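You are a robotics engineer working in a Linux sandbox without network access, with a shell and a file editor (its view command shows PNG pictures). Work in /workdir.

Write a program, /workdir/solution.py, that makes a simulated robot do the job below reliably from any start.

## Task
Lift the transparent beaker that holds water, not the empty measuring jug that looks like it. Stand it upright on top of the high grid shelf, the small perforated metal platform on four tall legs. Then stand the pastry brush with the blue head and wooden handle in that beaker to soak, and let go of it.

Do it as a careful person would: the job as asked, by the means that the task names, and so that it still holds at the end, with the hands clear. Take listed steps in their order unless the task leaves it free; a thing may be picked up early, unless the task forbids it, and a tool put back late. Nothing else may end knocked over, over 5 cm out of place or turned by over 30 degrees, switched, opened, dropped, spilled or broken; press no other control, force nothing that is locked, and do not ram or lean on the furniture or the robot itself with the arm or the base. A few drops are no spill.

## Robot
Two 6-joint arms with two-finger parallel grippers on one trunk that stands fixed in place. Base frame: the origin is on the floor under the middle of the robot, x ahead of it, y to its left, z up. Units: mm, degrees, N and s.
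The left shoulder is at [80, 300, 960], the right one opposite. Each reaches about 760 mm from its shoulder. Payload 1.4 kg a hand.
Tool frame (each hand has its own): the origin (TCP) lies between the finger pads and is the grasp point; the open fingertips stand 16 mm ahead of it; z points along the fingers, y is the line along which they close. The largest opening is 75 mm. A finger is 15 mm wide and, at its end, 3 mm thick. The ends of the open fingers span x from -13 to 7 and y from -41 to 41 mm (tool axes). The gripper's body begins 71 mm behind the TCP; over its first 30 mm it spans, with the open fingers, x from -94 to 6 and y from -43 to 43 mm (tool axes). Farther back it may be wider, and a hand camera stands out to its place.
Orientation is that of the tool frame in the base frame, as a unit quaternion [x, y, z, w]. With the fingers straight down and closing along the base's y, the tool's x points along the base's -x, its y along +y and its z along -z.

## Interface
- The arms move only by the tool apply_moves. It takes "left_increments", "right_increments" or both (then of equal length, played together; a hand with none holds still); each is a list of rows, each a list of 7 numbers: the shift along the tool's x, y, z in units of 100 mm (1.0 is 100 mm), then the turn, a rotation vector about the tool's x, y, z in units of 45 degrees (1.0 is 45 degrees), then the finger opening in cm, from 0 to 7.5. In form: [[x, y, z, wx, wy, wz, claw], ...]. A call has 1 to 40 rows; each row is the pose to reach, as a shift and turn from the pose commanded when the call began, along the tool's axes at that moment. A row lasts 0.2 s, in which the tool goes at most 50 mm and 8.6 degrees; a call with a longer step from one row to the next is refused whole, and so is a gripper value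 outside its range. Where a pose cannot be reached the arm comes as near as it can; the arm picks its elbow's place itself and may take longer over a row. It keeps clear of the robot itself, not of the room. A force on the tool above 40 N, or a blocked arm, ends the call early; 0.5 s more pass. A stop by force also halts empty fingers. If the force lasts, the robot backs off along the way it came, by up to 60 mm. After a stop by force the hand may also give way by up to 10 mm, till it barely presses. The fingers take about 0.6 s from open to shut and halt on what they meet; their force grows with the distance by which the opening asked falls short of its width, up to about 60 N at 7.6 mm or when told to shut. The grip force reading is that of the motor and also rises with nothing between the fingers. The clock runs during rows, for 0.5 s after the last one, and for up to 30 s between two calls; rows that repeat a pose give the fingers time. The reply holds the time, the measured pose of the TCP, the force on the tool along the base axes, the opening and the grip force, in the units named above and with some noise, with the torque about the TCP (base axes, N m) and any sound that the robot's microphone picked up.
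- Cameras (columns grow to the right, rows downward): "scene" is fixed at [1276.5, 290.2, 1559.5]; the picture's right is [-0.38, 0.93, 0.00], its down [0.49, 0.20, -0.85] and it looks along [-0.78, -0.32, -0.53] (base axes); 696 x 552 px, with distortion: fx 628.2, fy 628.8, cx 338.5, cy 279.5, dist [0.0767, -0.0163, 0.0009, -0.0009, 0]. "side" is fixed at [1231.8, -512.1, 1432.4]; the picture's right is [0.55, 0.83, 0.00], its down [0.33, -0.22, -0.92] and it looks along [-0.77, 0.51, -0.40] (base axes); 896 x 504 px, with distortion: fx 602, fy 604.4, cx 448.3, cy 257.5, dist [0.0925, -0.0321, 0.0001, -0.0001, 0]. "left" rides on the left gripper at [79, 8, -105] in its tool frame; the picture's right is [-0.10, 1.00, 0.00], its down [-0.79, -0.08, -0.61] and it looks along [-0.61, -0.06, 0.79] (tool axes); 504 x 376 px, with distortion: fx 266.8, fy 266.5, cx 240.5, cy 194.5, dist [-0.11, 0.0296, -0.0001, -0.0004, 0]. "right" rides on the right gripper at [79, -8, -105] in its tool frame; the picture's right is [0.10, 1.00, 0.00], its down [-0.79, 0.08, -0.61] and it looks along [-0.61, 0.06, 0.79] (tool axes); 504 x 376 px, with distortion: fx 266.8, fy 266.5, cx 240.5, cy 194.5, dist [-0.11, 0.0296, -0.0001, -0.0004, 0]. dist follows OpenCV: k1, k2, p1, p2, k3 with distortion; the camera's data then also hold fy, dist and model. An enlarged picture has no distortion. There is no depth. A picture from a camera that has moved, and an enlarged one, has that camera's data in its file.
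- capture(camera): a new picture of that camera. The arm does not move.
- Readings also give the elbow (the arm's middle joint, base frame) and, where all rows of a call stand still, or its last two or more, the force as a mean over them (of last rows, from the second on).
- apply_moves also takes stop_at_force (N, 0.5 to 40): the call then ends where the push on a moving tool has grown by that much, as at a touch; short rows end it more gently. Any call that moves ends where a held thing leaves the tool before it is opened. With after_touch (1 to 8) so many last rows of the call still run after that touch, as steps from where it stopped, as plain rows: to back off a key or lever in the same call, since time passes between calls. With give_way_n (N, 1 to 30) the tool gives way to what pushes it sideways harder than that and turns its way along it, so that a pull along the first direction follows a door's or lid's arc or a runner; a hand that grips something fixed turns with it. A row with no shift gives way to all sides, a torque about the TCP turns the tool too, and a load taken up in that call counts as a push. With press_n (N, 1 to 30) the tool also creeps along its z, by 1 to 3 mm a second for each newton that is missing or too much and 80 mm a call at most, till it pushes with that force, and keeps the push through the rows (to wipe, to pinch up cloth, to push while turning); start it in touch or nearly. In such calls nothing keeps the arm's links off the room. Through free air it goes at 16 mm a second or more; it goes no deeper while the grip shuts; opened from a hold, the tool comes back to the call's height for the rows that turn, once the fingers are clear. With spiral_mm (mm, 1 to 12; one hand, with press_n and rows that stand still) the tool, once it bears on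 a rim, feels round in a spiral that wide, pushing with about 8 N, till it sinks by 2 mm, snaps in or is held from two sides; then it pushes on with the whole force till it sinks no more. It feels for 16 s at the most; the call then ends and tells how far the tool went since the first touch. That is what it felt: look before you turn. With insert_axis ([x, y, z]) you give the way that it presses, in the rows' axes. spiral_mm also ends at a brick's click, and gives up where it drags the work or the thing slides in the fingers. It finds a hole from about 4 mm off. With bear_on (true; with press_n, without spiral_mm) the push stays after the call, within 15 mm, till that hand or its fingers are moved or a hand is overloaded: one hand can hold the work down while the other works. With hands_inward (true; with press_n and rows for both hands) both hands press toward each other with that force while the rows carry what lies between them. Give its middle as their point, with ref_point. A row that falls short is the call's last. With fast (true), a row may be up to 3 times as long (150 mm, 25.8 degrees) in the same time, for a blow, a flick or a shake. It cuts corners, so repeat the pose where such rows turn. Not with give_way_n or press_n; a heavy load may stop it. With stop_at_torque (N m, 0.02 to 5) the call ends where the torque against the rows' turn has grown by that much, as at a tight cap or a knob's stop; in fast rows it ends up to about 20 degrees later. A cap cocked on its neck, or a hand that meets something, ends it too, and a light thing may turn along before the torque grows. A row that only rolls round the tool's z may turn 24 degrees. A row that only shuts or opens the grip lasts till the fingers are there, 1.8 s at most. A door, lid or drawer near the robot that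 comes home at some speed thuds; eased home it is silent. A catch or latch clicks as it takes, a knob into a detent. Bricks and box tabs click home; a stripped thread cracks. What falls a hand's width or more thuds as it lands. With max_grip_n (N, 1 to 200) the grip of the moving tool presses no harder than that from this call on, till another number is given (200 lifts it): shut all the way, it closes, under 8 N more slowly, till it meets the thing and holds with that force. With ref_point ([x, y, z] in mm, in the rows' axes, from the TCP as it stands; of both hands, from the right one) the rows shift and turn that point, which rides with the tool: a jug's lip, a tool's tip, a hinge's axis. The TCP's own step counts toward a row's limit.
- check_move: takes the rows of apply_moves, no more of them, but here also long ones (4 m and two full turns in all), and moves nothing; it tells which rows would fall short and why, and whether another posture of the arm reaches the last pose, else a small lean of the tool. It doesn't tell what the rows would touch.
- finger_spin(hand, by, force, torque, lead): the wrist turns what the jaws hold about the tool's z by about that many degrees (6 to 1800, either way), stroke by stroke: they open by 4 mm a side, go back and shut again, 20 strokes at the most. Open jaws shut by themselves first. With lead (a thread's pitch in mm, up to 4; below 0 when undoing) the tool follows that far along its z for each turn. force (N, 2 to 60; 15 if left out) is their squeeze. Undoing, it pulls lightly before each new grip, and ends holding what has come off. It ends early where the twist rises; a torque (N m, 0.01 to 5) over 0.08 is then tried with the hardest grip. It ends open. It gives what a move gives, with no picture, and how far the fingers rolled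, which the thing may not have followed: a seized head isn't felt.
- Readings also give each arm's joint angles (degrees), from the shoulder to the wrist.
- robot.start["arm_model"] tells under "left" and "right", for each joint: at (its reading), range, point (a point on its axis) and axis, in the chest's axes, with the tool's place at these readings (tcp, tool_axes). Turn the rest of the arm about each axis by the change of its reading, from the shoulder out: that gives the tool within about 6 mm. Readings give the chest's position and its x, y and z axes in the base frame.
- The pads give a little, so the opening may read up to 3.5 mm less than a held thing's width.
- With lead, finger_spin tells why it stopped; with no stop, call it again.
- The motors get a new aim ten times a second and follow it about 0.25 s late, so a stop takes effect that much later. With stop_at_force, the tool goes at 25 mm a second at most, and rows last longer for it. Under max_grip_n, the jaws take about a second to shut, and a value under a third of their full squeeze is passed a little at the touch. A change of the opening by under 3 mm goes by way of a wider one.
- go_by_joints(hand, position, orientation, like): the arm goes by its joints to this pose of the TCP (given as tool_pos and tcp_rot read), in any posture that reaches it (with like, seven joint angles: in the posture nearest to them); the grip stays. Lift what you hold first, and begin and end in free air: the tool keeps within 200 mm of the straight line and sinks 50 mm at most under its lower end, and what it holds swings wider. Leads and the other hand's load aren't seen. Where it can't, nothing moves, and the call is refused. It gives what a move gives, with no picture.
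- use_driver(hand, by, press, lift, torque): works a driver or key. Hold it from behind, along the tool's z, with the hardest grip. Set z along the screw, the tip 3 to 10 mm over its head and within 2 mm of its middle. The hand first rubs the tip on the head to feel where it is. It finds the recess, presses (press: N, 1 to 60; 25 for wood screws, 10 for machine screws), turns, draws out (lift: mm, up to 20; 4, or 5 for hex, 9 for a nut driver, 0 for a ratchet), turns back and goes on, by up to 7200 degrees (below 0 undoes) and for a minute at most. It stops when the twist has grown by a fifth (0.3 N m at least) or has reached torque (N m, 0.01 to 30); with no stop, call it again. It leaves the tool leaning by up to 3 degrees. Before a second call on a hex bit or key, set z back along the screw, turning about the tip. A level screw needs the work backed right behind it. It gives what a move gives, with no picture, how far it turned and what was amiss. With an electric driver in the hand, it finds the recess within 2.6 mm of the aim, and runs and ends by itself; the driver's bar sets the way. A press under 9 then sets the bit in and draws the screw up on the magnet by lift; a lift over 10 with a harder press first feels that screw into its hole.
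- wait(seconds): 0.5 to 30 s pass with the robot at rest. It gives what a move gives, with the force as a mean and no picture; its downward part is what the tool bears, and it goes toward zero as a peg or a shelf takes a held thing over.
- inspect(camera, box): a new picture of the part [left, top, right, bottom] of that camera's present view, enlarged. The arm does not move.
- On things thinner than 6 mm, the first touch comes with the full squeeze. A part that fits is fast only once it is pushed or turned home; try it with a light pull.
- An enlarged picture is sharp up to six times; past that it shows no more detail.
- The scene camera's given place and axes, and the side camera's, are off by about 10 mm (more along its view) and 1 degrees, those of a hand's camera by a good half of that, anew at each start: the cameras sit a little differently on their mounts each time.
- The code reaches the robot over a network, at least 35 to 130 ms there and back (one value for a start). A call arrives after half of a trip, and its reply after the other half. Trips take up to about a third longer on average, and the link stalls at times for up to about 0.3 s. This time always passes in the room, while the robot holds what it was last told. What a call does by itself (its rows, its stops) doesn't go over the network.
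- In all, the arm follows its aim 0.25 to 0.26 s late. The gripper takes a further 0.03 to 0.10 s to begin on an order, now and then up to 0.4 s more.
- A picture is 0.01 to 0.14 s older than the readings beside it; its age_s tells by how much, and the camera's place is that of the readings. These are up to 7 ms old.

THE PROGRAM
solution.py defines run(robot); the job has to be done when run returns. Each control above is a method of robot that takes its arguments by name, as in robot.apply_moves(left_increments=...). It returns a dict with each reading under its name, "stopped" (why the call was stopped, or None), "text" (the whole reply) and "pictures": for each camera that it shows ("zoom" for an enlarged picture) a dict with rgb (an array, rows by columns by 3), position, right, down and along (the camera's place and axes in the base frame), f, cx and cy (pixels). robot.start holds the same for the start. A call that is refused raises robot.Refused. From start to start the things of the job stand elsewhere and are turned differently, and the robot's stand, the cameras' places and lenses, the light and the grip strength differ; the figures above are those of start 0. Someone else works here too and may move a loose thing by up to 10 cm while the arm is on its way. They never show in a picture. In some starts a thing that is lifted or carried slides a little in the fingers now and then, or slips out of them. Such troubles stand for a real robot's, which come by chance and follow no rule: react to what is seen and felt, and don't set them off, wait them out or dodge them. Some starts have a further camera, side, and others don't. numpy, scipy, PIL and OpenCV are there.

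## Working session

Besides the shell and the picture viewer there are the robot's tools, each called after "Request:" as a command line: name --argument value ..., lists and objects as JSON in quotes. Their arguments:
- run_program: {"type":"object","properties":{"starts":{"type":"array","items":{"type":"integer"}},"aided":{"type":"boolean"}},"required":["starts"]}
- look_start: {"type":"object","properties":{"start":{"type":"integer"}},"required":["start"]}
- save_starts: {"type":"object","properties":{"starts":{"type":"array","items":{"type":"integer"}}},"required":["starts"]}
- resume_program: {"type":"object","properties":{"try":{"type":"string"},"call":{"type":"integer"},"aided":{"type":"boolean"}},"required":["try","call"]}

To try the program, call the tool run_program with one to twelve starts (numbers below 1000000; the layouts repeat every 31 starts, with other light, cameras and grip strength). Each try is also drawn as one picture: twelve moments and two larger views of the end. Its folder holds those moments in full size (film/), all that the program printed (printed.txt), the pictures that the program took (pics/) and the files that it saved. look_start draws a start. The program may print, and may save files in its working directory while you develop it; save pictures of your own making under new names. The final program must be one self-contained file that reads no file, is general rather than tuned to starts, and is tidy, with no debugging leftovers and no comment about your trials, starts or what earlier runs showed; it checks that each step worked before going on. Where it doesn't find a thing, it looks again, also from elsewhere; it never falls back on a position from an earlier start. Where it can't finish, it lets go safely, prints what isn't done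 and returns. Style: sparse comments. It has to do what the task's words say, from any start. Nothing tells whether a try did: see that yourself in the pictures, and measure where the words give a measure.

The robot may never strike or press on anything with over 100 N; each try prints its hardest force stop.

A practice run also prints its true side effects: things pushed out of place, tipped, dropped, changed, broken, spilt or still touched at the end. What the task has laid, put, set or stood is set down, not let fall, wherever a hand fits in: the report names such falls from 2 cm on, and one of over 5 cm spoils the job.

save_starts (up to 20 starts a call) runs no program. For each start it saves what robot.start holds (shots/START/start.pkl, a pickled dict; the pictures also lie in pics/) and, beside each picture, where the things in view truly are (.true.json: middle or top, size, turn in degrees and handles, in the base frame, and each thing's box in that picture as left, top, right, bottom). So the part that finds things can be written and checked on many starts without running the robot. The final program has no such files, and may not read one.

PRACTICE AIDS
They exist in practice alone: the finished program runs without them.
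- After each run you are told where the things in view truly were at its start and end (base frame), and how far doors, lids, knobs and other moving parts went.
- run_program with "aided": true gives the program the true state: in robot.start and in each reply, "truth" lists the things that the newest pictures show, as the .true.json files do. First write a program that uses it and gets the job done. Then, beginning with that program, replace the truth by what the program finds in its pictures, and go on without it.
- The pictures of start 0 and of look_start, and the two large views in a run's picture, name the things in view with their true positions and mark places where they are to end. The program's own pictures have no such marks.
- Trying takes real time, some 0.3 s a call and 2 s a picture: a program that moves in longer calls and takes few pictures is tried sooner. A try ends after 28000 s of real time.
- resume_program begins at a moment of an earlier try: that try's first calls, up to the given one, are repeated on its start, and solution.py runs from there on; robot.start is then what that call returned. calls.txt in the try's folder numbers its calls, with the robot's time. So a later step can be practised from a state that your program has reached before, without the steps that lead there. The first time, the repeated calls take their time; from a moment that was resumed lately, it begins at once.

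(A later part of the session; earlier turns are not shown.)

```bash
cd /workdir && cat src/c_body.py src/f_scene.py
```

```text
# ---------------------------------------------------------------- clearances

# Balls (x, y, z, radius) in the tool frame; a finger's y counts from its pad.
FINGER_BALLS = np.array([[2, 2, 12, 4], [-9, 2, 12, 4], [1, 3, -2, 5], [-20, 3, -2, 5], [0, 6, -20, 7],
                         [-19, 6, -22, 8], [-38, 5, -21, 6], [-3, 11, -42, 11], [-30, 11, -44, 12],
                         [-58, 9, -43, 10], [-6, 15, -66, 15], [-34, 15, -66, 15], [-60, 12, -62, 12],
                         [-84, 12, -60, 12]], float)
PALM_BALLS = np.array([[-8, 30, -80, 16], [-8, -30, -80, 16], [-8, 0, -80, 16], [-80, 30, -80, 16],
                       [-80, -30, -80, 16], [-44, 32, -80, 16], [-44, -32, -80, 16], [-85, 0, -95, 21],
                       [-44, 0, -100, 32], [-44, 0, -135, 32], [-44, 0, -167, 34], [5, 3, -118, 10],
                       [30, 3, -117, 10], [55, 3, -116, 10], [87, 7, -115, 21]], float)
FINGERS = 2 * len(FINGER_BALLS)
TOOL_BALLS = FINGERS + len(PALM_BALLS)
ARM_BALLS = TOOL_BALLS + 10


def tool_balls(hand, opening):
    finger = FINGER_BALLS + [0, opening / 2, 0, 0]
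    return np.r_[finger, finger * [1, -1, 1, 1], PALM_BALLS * [1, 1 if hand == 'left' else -1, 1, 1]]


def balls(hand, q, opening, held=None):
    """Centres and radii of balls that fill the fingers, the palm, the arm and what it holds, in this order."""
    c, tool = chain(hand, q), tool_balls(hand, opening)
    rest = [(c['wrist'] - 68 * c['x0'], 42), ((c['wrist'] + c['knuckle']) / 2 - 25 * c['x0'], 40), (c['knuckle'], 47)]
    back = c['elbow'] - c['knuckle']
    hump = 55 * np.cross(c['n'], unit(back))
    rest += [(c['knuckle'] + t * (back + hump), 40) for t in (.2, .38, .56, .74)]
    rest += [(c['elbow'] + .3 * hump, 72)] + [(c['elbow'] + t * (c['shoulder'] - c['elbow']), 45) for t in (.3, .55)]
    load = np.c_[held.at(held.BALLS[:, :3]), held.BALLS[:, 3]] if held else np.zeros((0, 4))
    p, turn = c['p'][..., None, :], inverse(c['R'])
    centres = [p + tool[:, :3] @ turn, np.stack([centre for centre, _ in rest], -2), p + load[:, :3] @ turn]
    return np.concatenate(centres, -2), np.r_[tool[:, 3], [r for _, r in rest], load[:, 3]]


def from_box(P, low, high):
    d = np.maximum(np.asarray(low) - P, P - np.asarray(high))
    return length(np.maximum(d, 0)) + np.minimum(d.max(-1), 0)


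def from_post(P, foot, radius, top):
    side, above = length(P[..., :2] - foot[:2]) - radius, P[..., 2] - top
    return np.hypot(np.maximum(side, 0), np.maximum(above, 0)) + np.minimum(np.maximum(side, above), 0)


def from_rod(P, a, b, radius):
    a, way = np.asarray(a, float), np.subtract(b, a)
    return length(P - a - np.clip(dot(P - a, way) / dot(way, way), 0, 1)[..., None] * way) - radius


def ring(radius, height, turns):
    return heading(turns) * radius + UP * height


class Thing:
    """A rigid thing with its own frame."""

    def __init__(self, p, R):
        self.p, self.R = np.array(p, float), np.array(R, float)

    def at(self, local):
        return self.p + np.asarray(local, float) @ self.R.T

    def away(self, P):
        return self.distance((P - self.p) @ self.R)

    def rated(self, rate):
        return rate(self.p[None], self.R[None])[0]

    def carried(self, p, R):
        return type(self)(p + R @ self.p, R @ self.R)

    def seen_from(self, p, R):
        return type(self)((self.p - p) @ R, R.T @ self.R)


class Beaker(Thing):
    """Origin in the middle of the foot, z up, x towards the spout."""
    HEIGHT, FOOT, RIM, HANDLE, ROD = 110., 43., 55., 86.5, 8.5
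    KG, MIDDLE = .35, (-5., 0., 35.)
    MARKS = np.r_[ring(60, 110, np.arange(0, 360, 60)), [[0, 0, 0], [-90, 0, 20], [-90, 0, 110]]]
    BALLS = np.r_[np.c_[ring(33, 11, np.arange(0, 360, 30)), np.full(12, 11)],
                  np.c_[ring(43, 96, np.arange(0, 360, 30)), np.full(12, 14)],
                  [[0, 0, 55, 49], [62, 0, 101, 10], [-86.5, 0, 27, 9], [-86.5, 0, 60, 9], [-86.5, 0, 99, 11]]]

    @classmethod
    def wall(cls, height):
        return cls.FOOT + (cls.RIM - cls.FOOT) * np.clip(height / cls.HEIGHT, 0, 1)

    @classmethod
    def from_wall(cls, P):
        over = np.maximum(P[..., 2] - cls.HEIGHT + 2, 0)
        return np.hypot(length(P[..., :2]) - cls.wall(P[..., 2]), over) - 2

    @classmethod
    def from_bridge(cls, P):
        return np.minimum(from_box(P, [-98, -10.5, 104], [-55, 10.5, 109]), from_rod(P, [-55, 0, 94], [-74, 0, 104], 5))

    @classmethod
    def from_spout(cls, P):
        return from_rod(P, [44, 0, 92], [62, 0, 102], 10)

    @classmethod
    def from_handle(cls, P):
        return from_rod(P, [-cls.HANDLE, 0, 24], [-cls.HANDLE, 0, 100], cls.ROD)

    @classmethod
    def distance(cls, P):
        return np.min([cls.from_wall(P), cls.from_bridge(P), cls.from_spout(P), cls.from_handle(P)], 0)


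class Brush(Thing):
    """Origin at the bristles' tip, x along the handle, z out of the flat side."""
    LONG, HEAD, WIDE, THICK = 206., 58., 35., 11.
    KG, MIDDLE = .03, (80., 0., 0.)
    MARKS = np.array([[0, -20, 0], [0, 20, 0], [58, -20, 0], [58, 20, 0], [110, 0, 0], [160, 0, 0], [210, 0, 0]], float)
    BALLS = np.array([[x, y, 0, 6] for x in (6, 29, 52) for y in (-12, 12)]
                     + [[x, 0, 0, 7] for x in range(70, 200, 16)], float)

    @classmethod
    def width(cls, x):
        return np.interp(x, [58, 85, 120, 160, 195], [25, 20, 16, 16, 17.5])

    @classmethod
    def distance(cls, P):
        return np.minimum(from_box(P, [0, -17.5, -5.5], [cls.HEAD, 17.5, 5.5]),
                          from_box(P, [cls.HEAD, -10, -4.5], [cls.LONG, 10, 4.5]))


# ---------------------------------------------------------------- the room, as far as it has been seen

CLUTTER = 85.  # other things on the table stay below this height


class Scene:
    def __init__(self, robot):
        self.robot, self.rng = robot, np.random.default_rng(0)
        self.arms = [Arm(robot, hand) for hand in HANDS]
        self.views = []
        self.shelf = self.plate = self.beaker = self.brush = None
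        self.been_high = False  # whether the beaker may have got onto the shelf
        self.brush_spot = np.array([560., 0., 0.])  # where the brush last lay; at first, where the search begins

    def other(self, arm):
        return self.arms[arm is self.arms[0]]

    def table(self):
        return self.shelf.p[2] - SHELF_RISE - PLATE_THICK

    def look(self, arm):
        reply = self.robot.wait(seconds=1.5 if arm.read[2] < 50 else .5)
        for either in self.arms:
            either.take(reply)
        view = View(self.robot.capture(camera=arm.hand)['pictures'][arm.hand])
        view.arm, view.read, view.load, view.opening = arm, arm.read, arm.load(), arm.opening
        view.grids = [grid for grid in find_grids(view) if grid.rms < .35]
        prepare(view, arm.hand, arm.lens)
        self.views.append(view)
        self.place_views()
        if view.grids:
            self.calibrate()
        return view

    def place_views(self):
        for view in self.views:
            arm = view.arm
            view.p, view.R = arm.camera(*arm.true(view.read, arm.errors, view.load), arm.errors)

    def calibrate(self):
        """Fits the shelf's place and both arms' errors to all the perforation seen so far."""
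        seen = [(view, grid, view.p + view.R @ grid.spot) for view in self.views for grid in view.grids]
        if self.shelf is None:
            lowest = min(spot[2] for _, _, spot in seen)
            tops = [Thing(spot, spin(UP, bearing(view.R @ grid.axes[:, 0]))) for view, grid, spot in seen
                    if grid.whole and abs(spot[2] - lowest - SHELF_RISE) < 40]
            if not tops:
                return
            self.shelf = tops[0]
        marks = {arm: [] for arm in self.arms}
        for view, grid, spot in seen:
            drop = SHELF_RISE * (spot[2] < self.shelf.p[2] - SHELF_RISE / 2)
            if abs(spot[2] + drop - self.shelf.p[2]) < 70 and not view.load[0]:
                centred = grid.whole and length((spot - self.shelf.p)[:2]) < 90
                weight = 1 / np.r_[np.hypot(.12, 3 * grid.doubt), 1, 1, 1] * [1, 1, 1, centred, centred, 1]
                marks[view.arm].append((view.read, grid.spot, grid.axes, drop * UP,
                                        weight * np.interp(view.read[2], [28, 45], [.25, 1])))
                view.arm.known |= centred
        marks = {arm: [np.array(column) for column in zip(*rows)] for arm, rows in marks.items() if rows}
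        n = len(USUAL)
        start = np.r_[self.arms[0].errors, self.arms[1].errors, self.shelf.p, bearing(self.shelf.R[:, 0])]
        usual, spread = np.r_[USUAL, USUAL, start[-4:]], np.r_[SPREAD, SPREAD, 100, 100, 100, 30]

        def misfit(x):
            out = []
            for arm, (read, spots, axes, drops, weights) in marks.items():
                errors = x[n * self.arms.index(arm):][:n]
                p, R = arm.camera(*arm.true(read, errors, NO_LOAD), errors)
                axes = R @ axes
                out.append(weights * np.c_[np.degrees(axes[:, :2, 2]), wrap(bearing(axes[..., 0]) - x[-1], 90),
                                           p + apply(R, spots) + drops - x[-4:-1]])
            return np.r_[np.concatenate(out).ravel(), (x - usual) / spread]

        x = least_squares(misfit, start, x_scale=spread, loss='soft_l1', f_scale=2.5, ftol=1e-4, max_nfev=30).x
        self.arms[0].errors, self.arms[1].errors = x[:n], x[n:2 * n]
        self.shelf = Thing(x[-4:-1], spin(UP, x[-1]))
        self.place_views()
        holes = np.concatenate([view.p + (grid.spot + grid.points @ grid.axes.T) @ view.R.T for view, grid, _ in seen])
        holes = (holes - self.shelf.p) @ self.shelf.R
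        off = np.abs(holes[:, :2]).max(1)
        holes = holes[(np.abs(holes[:, 2] + SHELF_RISE) < 8) & (off > SHELF_HALF + 15) & (off < 450)]
        if len(holes):
            low, high = np.percentile(holes[:, :2], [1, 99], axis=0)
            self.plate = np.r_[low - 7, -999], np.r_[high + 7, -SHELF_RISE]

    def from_fixtures(self, P):
        if self.shelf is None:
            return from_box(P, [470, -2000, 0], [2000, 2000, 1080])
        local = (P - self.shelf.p) @ self.shelf.R
        d = np.minimum(from_box(local, [-SHELF_HALF, -SHELF_HALF, -999], [SHELF_HALF, SHELF_HALF, 0]),
                       P[..., 2] - self.table())
        return d if self.plate is None else np.minimum(d, from_box(local, *self.plate))

    def from_things(self, P, but=None):
        """Distance to the beaker and the brush, or to where they might be while their places aren't known."""
        d, held = np.full(P.shape[:-1], np.inf), [type(arm.held) for arm in self.arms]
        for thing, kind, tall in ((self.beaker, Beaker, Beaker.HEIGHT + PLATE_THICK), (self.brush, Brush, Brush.THICK)):
            if thing is not None and thing is not but:
                d = np.minimum(d, thing.away(P))
            elif thing is None and kind not in held and self.shelf is not None:
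                d = np.minimum(d, P[..., 2] - self.table() - tall)
                if kind is Beaker and self.been_high:
                    d = np.minimum(d, from_post(P, self.shelf.p, 110, self.shelf.p[2] + Beaker.HEIGHT))
        return d

    def from_arm(self, P, arm):
        centres, radii = balls(arm.hand, arm.joints(), arm.opening, arm.held)
        return (cdist(P.reshape(-1, 3), centres) - radii).min(1).reshape(P.shape[:-1])

    def gaps(self, arm, q, opening, held=None, but=None, alone=False):
        """The clearance of each ball of the arm and of what it holds."""
        P, radii = balls(arm.hand, q, opening, held)
        d = np.minimum(self.from_fixtures(P), self.from_things(P, but))
        d[..., :TOOL_BALLS] = np.minimum(d[..., :TOOL_BALLS], P[..., :TOOL_BALLS, 0] - 170)
        return (d if alone else np.minimum(d, self.from_arm(P, self.other(arm)))) - radii

    def route(self, start, goal, spread, gaps, margins):
        """Waypoints from start to goal that keep a margin in each of the gaps, or gain it near the ends."""
        ends = np.array([start, goal])
        at_ends = gaps(ends)

        def clear(a, b, count):
            path = a[..., None, :] + np.linspace(0, 1, count)[:, None] * (b - a)[..., None, :]
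            ramps = .4 * margin * length((path[..., None, :] - ends) / spread) - 2
            return np.all([gap >= np.minimum(margin, (at_end + ramps).min(-1))
                           for gap, at_end in zip(gaps(path), at_ends)], (0, -1))

        def shortened(way):
            way = np.concatenate([np.linspace(a, b, 4)[:-1] for a, b in zip(way, way[1:])] + [way[-1:]])
            kept = [0]
            while kept[-1] < len(way) - 1:
                free = np.flatnonzero(clear(way[kept[-1]], way[kept[-1] + 1:], 36))
                kept.append(kept[-1] + 1 + free.max(initial=0))
            return way[kept]

        for margin in margins:
            if clear(start, goal, 48):
                return ends
            trees = [[start]], [[goal]]
            for k in range(24):
                mine, theirs = trees[k % 2], trees[1 - k % 2]
                tips, far = (np.array([branch[-1] for branch in tree]) for tree in (mine, theirs))
                aims = start + self.rng.uniform(-.2, 1.2, (40, 1)) * (goal - start)
                aims += self.rng.normal(size=aims.shape) * spread * self.rng.uniform(.2, 1.3, (40, 1))
                near = cdist(aims / spread, tips / spread).argmin(1)
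                steps = aims - tips[near]
                aims = tips[near] + steps / np.maximum(length(steps / spread) / self.rng.uniform(.3, 1.3, 40), 1)[:, None]
                grown = [mine[j] + [aim] for j, aim, ok in zip(near, aims, clear(tips[near], aims, 8)) if ok]
                if not grown:
                    continue
                mine += grown
                tips = np.array([branch[-1] for branch in grown])
                near = cdist(tips / spread, far / spread).argmin(1)
                ways = [np.array(grown[j] + theirs[near[j]][::-1])[::1 - 2 * (k % 2)]
                        for j in np.flatnonzero(clear(tips, far[near], 28))]
                if ways:
                    way = min(ways, key=lambda way: length(np.diff(way, axis=0) / spread).sum())
                    return shortened(shortened(way)[::-1])[::-1]
        return None

    def travel(self, arm, goal):
        def gaps(q):
            read = arm.as_read(*fk(arm.hand, q))
            return (self.gaps(arm, q, arm.opening, arm.held).min(-1), 50 + 20 * np.minimum(slack(q), slack(read)),
                    3 * (read[..., 2] - Q_LOW[2]))

        way = self.route(arm.joints(), goal, np.array([25., 30, 30, 35, 35, 45]), gaps, (45, 25, 10))
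        if way is None:
            raise Trouble(f'no free way for the {arm.hand} arm')
        arm.trim = np.zeros(6)
        for a, b in zip(way, way[1:]):
            arm.follow(*fk(arm.hand, np.linspace(a, b, 60)))
            if np.abs(arm.read - arm.want).max() > 4:
                arm.start_over()
                raise Trouble(f'the {arm.hand} arm is off its way')

    def view_from(self, arm, targets, far=(190, 340), steep=(30, 85), earlier=()):
        """Looks at the targets with shut fingers, from a place and posture unlike those of earlier views."""
        middle = targets.mean(0)
        q = self.rng.uniform([-40, -20, 45, -70, -70, -100], [40, 70, 125, 72, 70, 100], (80000, 6))
        q[:, 0] += bearing(middle - BASE[arm.hand])
        p, R = fk(arm.hand, q)
        eye = p + R @ arm.lens.p
        span, rise = length(eye - middle), 90 - angle(eye - middle, UP)
        ok = (span > far[0]) & (span < far[1]) & (rise > steep[0]) & (rise < steep[1])
        q, p, R, eye = q[ok], p[ok], R[ok], eye[ok]
        uv = arm.lens.pixel((targets - eye[:, None]) @ (R @ arm.lens.R))
        over_fingers = 175 + 1.1 * np.abs(uv[..., 0] - 245) - uv[..., 1]
        shown = np.clip(np.minimum(np.minimum(uv, arm.lens.size - uv).min(-1), over_fingers) / 30, 0, 1).mean(1)
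        ok = (shown > .6) & (arm.solve(p, R)[1] > 3)
        q, eye, shown = q[ok], eye[ok], shown[ok]
        if not len(q):
            return None
        lines = targets + (eye[:, None] - targets) * np.linspace(.15, .9, 8)[:, None, None, None]
        blocked = self.from_arm(lines, self.other(arm)) < 8
        if self.shelf is not None:
            blocked |= self.from_fixtures(lines) < 0
        size = length(unit(targets - eye[:, None]).std(1))
        score = 10 * (shown - blocked.any(0).mean(-1)) + 6 * size - length(q - arm.joints()) / 200
        if earlier:
            score += np.minimum(np.min([angle(eye - middle, view.p - middle) for view in earlier], 0), 50) / 30
            score += np.minimum(np.min([length(q - view.read) for view in earlier], 0), 90) / 80
        score[self.gaps(arm, q, arm.opening, arm.held).min(-1) < (28 if arm.known else 40)] = -np.inf
        if self.shelf is not None:
            P, radii = balls(arm.hand, q, arm.opening, arm.held)
            score[(P[..., 2] - radii).min(-1) < self.table() + CLUTTER] = -np.inf
        for k in np.argsort(-score)[:4]:
            if score[k] > -np.inf:
                try:
                    self.travel(arm, q[k])
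                    if arm.claw:
                        arm.grip(0.)
                    return self.look(arm)
                except Trouble as trouble:
                    print(trouble)
        return None
```

```bash
cd /workdir && cat src/h_survey.py src/k_beaker.py
```

```text
# ---------------------------------------------------------------- looking around

def patch(half, height=0.):
    x, y = combos([-1, 0, 1], [-1, 0, 1])
    return np.c_[half * x, half * y, np.full(9, height)]


def find_shelf(scene):
    left, right = scene.arms
    for arm, y in [(right, -200), (right, -200), (right, -80), (left, 80), (right, -360), (left, 240)] * 2:
        scene.view_from(arm, patch(110) + [600, y, 1020], far=(260, 380), earlier=scene.views)
        if scene.shelf is not None:
            return
    raise Trouble('the grid shelf was not found')


def learn_arm(scene, arm):
    """Looks at the shelf from several postures, which shows how the arm's readings err."""
    for _ in range(8):
        own = [view for view in scene.views if view.arm is arm]
        if sum(any(grid.whole for grid in view.grids) for view in own) >= 3:
            return
        scene.view_from(arm, scene.shelf.at(patch(70)), far=(190, 400), steep=(27, 85), earlier=own)
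    if not arm.known:
        raise Trouble(f'the {arm.hand} camera did not see the shelf')


def park(scene, arm):
    scene.travel(arm, np.array([0., -5, 80, 70, 0, 0]))


def ground(scene, step, shelf=False):
    """Points of the table and the plate, and of the shelf if asked, that lie about within reach."""
    x, y, z = combos(np.arange(420, 930, step), np.arange(-600, 600, step), [0, PLATE_THICK])
    points = np.c_[x, y, z + scene.table()]
    x, y = combos(*[np.arange(-150, 151, step)] * 2)
    return np.r_[points, scene.shelf.p + np.c_[x, y, 0 * x]] if shelf else points


def find(scene, search, match, near, views=(), guess=None, steep=(20, 75), proof=None):
    """Looks around, first near the given point, until a thing has been seen well from two sides."""
    x, y = combos([580, 740], np.arange(-320, 321, 160))
    spots = np.c_[np.r_[near[0], x], np.r_[near[1], y], np.full(len(x) + 1, scene.table() + 40)]
    spots, views, aimed = list(spots[np.argsort(length(spots - spots[0]))]) * 2, list(views), []

    def best():
        thing = search(views)
        return thing, [thing.rated(lambda p, R: match(view, p, R)) for view in views]

    if guess is None and views:
        guess, ratings = best()
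        guess = guess if max(ratings) > .5 else None
    for turn in range(20):
        arms = scene.arms[::-1] if turn % 2 == 0 else scene.arms
        if guess is None:
            spot = spots.pop(0)
            targets, far = patch(100) + spot, (260, 400)
        else:
            targets, far = guess.at(guess.MARKS), (190, 350)
        view = scene.view_from(arms[0], targets, far, steep, aimed) or scene.view_from(arms[1], targets, far, steep, aimed)
        if view is None:
            guess = None
            continue
        views, aimed = views[-4:] + [view], aimed + [view] if guess is not None else []
        guess, ratings = best()
        if ratings[-1] < .3 or len(aimed) > 4:
            views, aimed = [view], []
            guess, ratings = best()
        good = [rating for view, rating in zip(views, ratings) if view in aimed and rating > .5]
        if len(good) >= 2 and ratings[-1] > .5 and sum(good) > 1.7 and (proof is None or proof(aimed, guess)):
            return guess
        if max(ratings) < .5:
            guess = None
    return None


# ---------------------------------------------------------------- moving the beaker

FIRM = 4.  # the least merit of a grip that may carry the beaker to the shelf
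SURE = 6.5  # a grip on the handle with this score needs no better
EMPTY = 1.2  # fingers that shut below this hold nothing
HIGH, LOW = 40., 9.  # how far the beaker hovers over the shelf, and over the ground while it is shifted


def handle_grips(turns=np.arange(-97.5, 98, 7.5), pitches=(5, 10, 15, 20, 25, 30), heights=(62, 70, 76)):
    turn, pitch, height = combos(turns, pitches, heights)
    p, R = np.c_[0 * height - Beaker.HANDLE, 0 * height, height], tool_rot(turn, pitch)
    tool = tool_balls('right', 34.)
    P = p[:, None] + tool[:, :3] @ inverse(R)
    gap = np.minimum(Beaker.from_wall(P) - 4, Beaker.from_bridge(P)) - tool[:, 3]
    ok = (gap[:, :FINGERS].min(1) > 0) & (gap[:, FINGERS:].min(1) > 6)
    merit = 10 - np.abs(turn) / 40 - np.abs(pitch - 18) / 20 - np.abs(height - 70) / 16
    return SimpleNamespace(p=p[ok], R=R[ok], merit=merit[ok], back=(12 * UP - 65 * heading(turn))[ok], ready=R[ok],
                           opening=np.full(ok.sum(), 34.))


def rim_grips():
    """One finger dips inside and the two pinch the wall; a flatter hand and a nearer spot save reach."""
    place, way, pitch, ahead = combos(np.arange(0, 360, 5), [-1, 1], np.r_[7, 10:26:2.5, 30], [17, 11, 5])
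    along, depth = heading(place + 90 * way), np.minimum(42 * np.tan(np.radians(pitch)), 23)[:, None]
    R = spin(heading(place + 90), 6.2) @ tool_rot(place + 90 * way, pitch)
    p = ring(55.3 - (42 - ahead[:, None]) ** 2 / 216, Beaker.HEIGHT - depth, place)
    p += ahead[:, None] * along - R @ [6, 0, 16]
    tool = tool_balls('right', 24.)
    P = p[:, None] + tool[:, :3] @ inverse(R)
    gap = np.min([Beaker.from_spout(P), Beaker.from_bridge(P), Beaker.from_handle(P)], 0) - tool[:, 3]
    ok = (gap.min(1) > 3) & ((Beaker.from_wall(P) - tool[:, 3])[:, FINGERS:].min(1) > 6)
    merit = np.interp(pitch, [7, 15, 20, 25, 30], [0, 3.5, 5, 6, 6.3]) - np.maximum(8 - gap.min(1), 0) / 10
    merit = np.where(ahead < 17, np.minimum(merit, FIRM) - (17 - ahead) / 7, merit)
    return SimpleNamespace(p=p[ok], R=R[ok], merit=merit[ok], back=((depth + 20) * UP - 28 * along)[ok],
                           ready=tool_rot(place + 90 * way, pitch / 3)[ok], opening=np.full(ok.sum(), 24.))


def comfort(scene, arm, p, R, opening, held=None, but=None):
    """Rates poses by their room to joint limits and obstacles: 0 is ample, -inf is not possible."""
    q, free = arm.solve(p, R)
    out, ok = np.full(free.shape, -np.inf), free > 0
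    gap = scene.gaps(arm, q[ok], opening, held, but, alone=True).min(-1)
    out[ok] = np.where(gap > 7, np.minimum(gap - 20, 0) / 13 + np.minimum(free[ok] - 10, 0) / 10, -np.inf)
    return out


def ranked_grips(scene):
    """The grips that can be taken on the beaker, the best first."""
    beaker, found = scene.beaker, []
    for arm in scene.arms:
        for kind in (handle_grips(), rim_grips()):
            ease = [comfort(scene, arm, beaker.at(p), beaker.R @ R, kind.opening[0], but=beaker)
                    for p, R in ((kind.p, kind.R), (kind.p + kind.back, kind.ready))]
            kind.score = kind.merit + np.min(ease, 0)
            found += rows(kind, np.flatnonzero(kind.score > -np.inf), arm=arm)
    return sorted(found, key=lambda grip: -grip.score)


def stands(scene, grip, feet, turns, hover):
    """Rates places where this grip could set the beaker down and leave it."""
    R = spin(UP, turns)
    return np.min([comfort(scene, grip.arm, feet + R @ (grip.p + step), R @ grip.R, grip.opening, but=scene.beaker)
                   for step in (0 * UP, hover * UP, grip.back)], 0)


def shelf_stand(scene, grip):
    turns, nearer = combos(np.arange(0, 360, 5), [0, 12])
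    feet = scene.shelf.p + nearer[:, None] * heading(bearing(BASE[grip.arm.hand] - scene.shelf.p))
    ease = stands(scene, grip, feet, turns, HIGH) - nearer / 8
    swing = np.abs(grip.arm.solve(feet + spin(UP, turns) @ grip.p, spin(UP, turns) @ grip.R)[0][:, 4])
    k = np.argmax(ease - swing / 100)
    return Beaker(feet[k], spin(UP, turns[k])), ease[k]


def plan_shelving(scene, grips):
    """The best firm grip together with a stand on the shelf."""
    best = SimpleNamespace(score=-np.inf)
    for arm in scene.arms:
        for grip in [grip for grip in grips if grip.arm is arm and grip.merit >= FIRM][:120]:
            if grip.score > best.score:
                stand, ease = shelf_stand(scene, grip)
                if grip.score + ease > best.score:
                    best = SimpleNamespace(grip=grip, stand=stand, lift=HIGH, score=grip.score + ease)
    return best


def prospects(scene, feet, turns):
    """Rates stands by the best grip on the handle from there to the shelf, or by how far they are from one."""
    kind, best = handle_grips(np.arange(-75, 76, 15), [20], [70]), np.full(len(feet), -np.inf)
    for arm in scene.arms:
        for grip in rows(kind, range(len(kind.p)), arm=arm):
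            worth = grip.merit + shelf_stand(scene, grip)[1]
            if worth > SURE:
                best = np.maximum(best, worth + stands(scene, grip, feet, turns, 30))
    good = best > SURE + .5
    to_turn = np.abs(wrap(turns[:, None] - turns[good])).min(1, initial=180)
    far = length(feet - min(BASE.values(), key=lambda base: length(base - scene.shelf.p)))
    return np.where(good, np.minimum(best, 9), SURE - 1 - to_turn / 30 - np.maximum(far - 670, 0) / 25)


def plan_shift(scene, grips):
    """A grip, and a stand nearby that brings the handle into reach, or nearer to it."""
    beaker, best = scene.beaker, SimpleNamespace(score=-np.inf)
    x, y, turn = combos(np.arange(-96, 25, 12), np.arange(-60, 61, 15), np.arange(-165, 166, 15))
    shift, now = np.c_[x, y, 0 * x], bearing(beaker.R[:, 0])
    foot = beaker.p - scene.from_fixtures(beaker.p + 7 * UP) * UP + 7 * UP
    ok = scene.from_fixtures(foot + shift[:, None] + ring(38, -2, np.arange(0, 360, 45))).max(1) < 0
    for share in (.33, .67, 1):
        P = Beaker.BALLS[:, :3] @ inverse(spin(UP, now + share * turn)) + (foot + share * shift + 30 * UP)[:, None]
        ok &= (scene.from_fixtures(P) - Beaker.BALLS[:, 3]).min(1) > 22 * share
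    shift, turn = shift[ok], turn[ok]
    worth = prospects(scene, beaker.p + np.r_[shift, [0 * UP]], now + np.r_[turn, 0])
    gain = worth[:-1] - min(worth[-1], SURE) - length(shift) / 200 - np.abs(turn) / 300
    shift, turn, gain = shift[gain > .2], turn[gain > .2], gain[gain > .2]
    kinds = np.array([np.r_[grip.R[:, 2], grip.p / 100, grip.arm is scene.arms[0]] for grip in grips]).reshape(-1, 7)
    for k in distinct(kinds, np.array([grip.score for grip in grips]), .16, 40) if len(gain) else ():
        grip = grips[k]
        score = gain + min(grip.score - FIRM, 0) / 2.5
        score += np.min([stands(scene, grip, beaker.p + share * shift, now + share * turn, 15) for share in (.5, 1)], 0)
        j = score.argmax()
        if score[j] > best.score:
            stand = Beaker(beaker.p + shift[j], spin(UP, now + turn[j]))
            best = SimpleNamespace(grip=grip, stand=stand, lift=LOW, score=score[j])
    return best


def plan_move(scene, tried):
    """The beaker goes up by its handle; till that is in reach, it is shifted and turned by its rim."""
    grips = ranked_grips(scene)
    direct = plan_shelving(scene, grips)
    if direct.score < SURE and (tried < 7 or direct.score == -np.inf):
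        shift = plan_shift(scene, grips)
        if shift.score > -np.inf:
            return shift
    if direct.score == -np.inf:
        raise Trouble('the beaker is out of reach')
    return direct


def find_beaker(scene, near, views=()):
    last, scene.beaker, feet = scene.beaker, None, ground(scene, 3, shelf=scene.been_high)
    found = find(scene, lambda views: search_beaker(views, feet), beaker_match, near, views, last, proof=shows_water)
    scene.beaker = found or last
    if found is None:
        raise Trouble('the beaker of water was not found')


def on_shelf(scene):
    off = np.abs((scene.beaker.p - scene.shelf.p) @ scene.shelf.R)
    return off[2] < 10 and off[:2].max() < SHELF_HALF - Beaker.FOOT - 3


def sight_beaker(scene, grip, beaker, shift, turn):
    """The beaker as the gripping hand's camera sees it, or None if it is not about where it should be."""
    view = scene.look(grip.arm)

    def rate(p, R):
        return beaker_match(view, p, R, 1.5)

    beaker = refine(rate, beaker, shift, turn, grip.p)
    handle, in_sight = handle_match(view, beaker.p[None], beaker.R[None])[:, 0]
    scene.note('sight', view, beaker, rate, handle, in_sight)
    by_handle = Beaker.from_handle(grip.p) < 0
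    return None if beaker.rated(rate) < .22 or by_handle and handle < .6 * in_sight - .1 else beaker


def hand_poses(grip, states):
    """Where the hand is for upright beakers given as x, y, z and turn."""
    R = spin(UP, states[..., 3])
    return states[..., :3] + R @ grip.p, R @ grip.R


def beaker_way(scene, grip, stand, lift):
    """From where the beaker stands: up, across to that height above the new stand, and down."""
    arm, source = grip.arm, scene.beaker
    held = source.seen_from(source.at(grip.p), source.R @ grip.R)

    def gaps(states):
        q, free = arm.solve(*hand_poses(grip, states))
        return scene.gaps(arm, q, 10., held, source).min(-1), 16 + 8 * free

    start = np.r_[source.p, bearing(source.R[:, 0])]
    end = np.r_[stand.p, start[3] + wrap(bearing(stand.R[:, 0]) - start[3])]
    raised = start + np.r_[min(lift, 30) * (UP + .3 * heading(bearing(BASE[arm.hand] - source.p))), 0]
    way = scene.route(raised, end + [0, 0, lift, 0], np.array([70., 70, 70 if lift == HIGH else 2, 25]), gaps,
                      (40, 25, 12) if lift == HIGH else (8,))
    if way is None:
        raise Trouble('no free way for the beaker')
    return np.r_[[start], way, [end]]


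def sight_held(scene, grip):
    arm = grip.arm
    seen = sight_beaker(scene, grip, arm.held.carried(*arm.pose()), [4, 4, 6], [4, 4, 5])
    arm.held = seen.seen_from(*arm.pose()) if seen else arm.held
    return seen


def holds_well(scene, grip):
    seen = sight_held(scene, grip)
    return seen and ((grip.arm.pose()[0] - seen.p) @ seen.R - grip.p)[2] < 9 and angle(seen.R[:, 2], UP) < 11


def righted(scene, grip, state):
    """The hand's pose that brings the beaker, as it now hangs, to its stand, as upright as the arm can."""
    arm, seen = grip.arm, sight_held(scene, grip)
    p, R = arm.pose()
    for share in (1, .5, 0) if seen else ():
        turn = rotv(share * np.cross(seen.R[:, 2], UP))
        low = Beaker.FOOT * length((turn @ seen.R)[:2, 2])
        pose = state[:3] + low * UP + turn @ (p - seen.p), turn @ R
        if comfort(scene, arm, pose[0] + np.outer([0, 20], UP), np.array([pose[1]] * 2), arm.opening).min() > -np.inf:
            return pose
    return hand_poses(grip, state)


def set_down(scene, grip, state):
    """Lowers the beaker till its stand bears it, and lets go."""
    arm = grip.arm
    height = max((arm.pose()[0] - hand_poses(grip, state)[0])[2], 0)
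    p, R = righted(scene, grip, state)
    arm.line(p + height * UP, R, .3)
    scene.note('hover')
    arm.line(p, R, .15)
    if arm.opening < EMPTY:
        raise Trouble('the beaker left the fingers')
    arm.held, arm.trim = None, np.zeros(6)
    scene.beaker = Beaker(state[:3], spin(UP, state[3]))
    arm.line(p - 4 * UP, R, .05)
    arm.ease(p, R)
    scene.note('borne')
    arm.grip(grip.opening)


def carry(scene, grip, way, high):
    """Takes the gripped beaker along the way in short legs; if the hold fails early on the way up, it goes back."""
    arm, least = grip.arm, min(.6 * grip.arm.opening, grip.arm.opening - 1.5)
    legs = [np.linspace(a, b, int(length(b - a) / 70) + 2)[1:] for a, b in zip(way[1:-2], way[2:-1])]
    states, passed = np.concatenate([way[:2]] + legs), 0
    try:
        for passed, (a, b) in enumerate(zip(states, states[1:])):
            scene.been_high |= b[2] > scene.shelf.p[2]
            arm.follow(*hand_poses(grip, np.linspace(a, b, 30)), .5 if passed else .2)
            if not passed:
                arm.settle(*hand_poses(grip, b), 4.)
                scene.note('raised')
            if high and passed < len(states) / 2 and (arm.opening < least or not (passed or holds_well(scene, grip))):
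                raise Trouble('the beaker is not held well')
        arm.settle(*hand_poses(grip, states[-1]), 3.)
    except Trouble:
        if arm.opening >= EMPTY:
            for state in states[1:passed + 1][::-1]:
                arm.line(*hand_poses(grip, state), .4)
            set_down(scene, grip, way[0])
        raise
    set_down(scene, grip, way[-1])


def move_beaker(scene, grip, stand, lift):
    arm = grip.arm

    def pose(share=0.):
        return scene.beaker.at(grip.p + share * grip.back), scene.beaker.R @ (grip.ready if share == 1 else grip.R)

    def check():
        scene.beaker = sight_beaker(scene, grip, scene.beaker, [3, 3, 3], [0, 0, 1.5])
        if scene.beaker is None:
            raise Trouble('the beaker is no longer where it was seen')

    park(scene, scene.other(arm))
    arm.grip(grip.opening)
    scene.travel(arm, arm.solve(*pose(1))[0])
    arm.settle(*pose(1), 2.)
    check()
    try:
        arm.line(*pose(.1), .3)
        arm.settle(*pose())
        check()
        # The deeper the pads sit on the round wall, the farther it wedges them apart.
        for least in (5.5, 5., 4.5) if lift == HIGH else (4.5, 3.5, 2.):
            arm.grip(grip.opening)
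            arm.settle(*pose())
            arm.grip(0.)
            scene.note('shut')
            if arm.opening > least:
                break
            scene.beaker.p -= 2.5 * UP
        if not least < arm.opening < grip.opening - 9:
            raise Trouble('the fingers did not get the beaker')
        way = beaker_way(scene, grip, stand, lift)
        arm.held, scene.beaker = scene.beaker.seen_from(*pose()), None
        carry(scene, grip, way, lift == HIGH)
    finally:
        arm.held = None
        arm.grip(grip.opening)
        p, R = arm.pose()
        arm.line(p + R @ grip.R.T @ grip.back, R, .3)


def shelve_beaker(scene, views=()):
    near = np.array([700., 0.])
        find_beaker(scene, near, views)
        scene.note('found')
        if on_shelf(scene):
            return
        plan = plan_move(scene, tried)
        near, views = scene.beaker.p, ()
        scene.note('plan', plan.grip, plan.stand)
        try:
            move_beaker(scene, plan.grip, plan.stand, plan.lift)
        except Trouble as trouble:
            print(trouble)
    raise Trouble('the beaker could not be put on the shelf')
```

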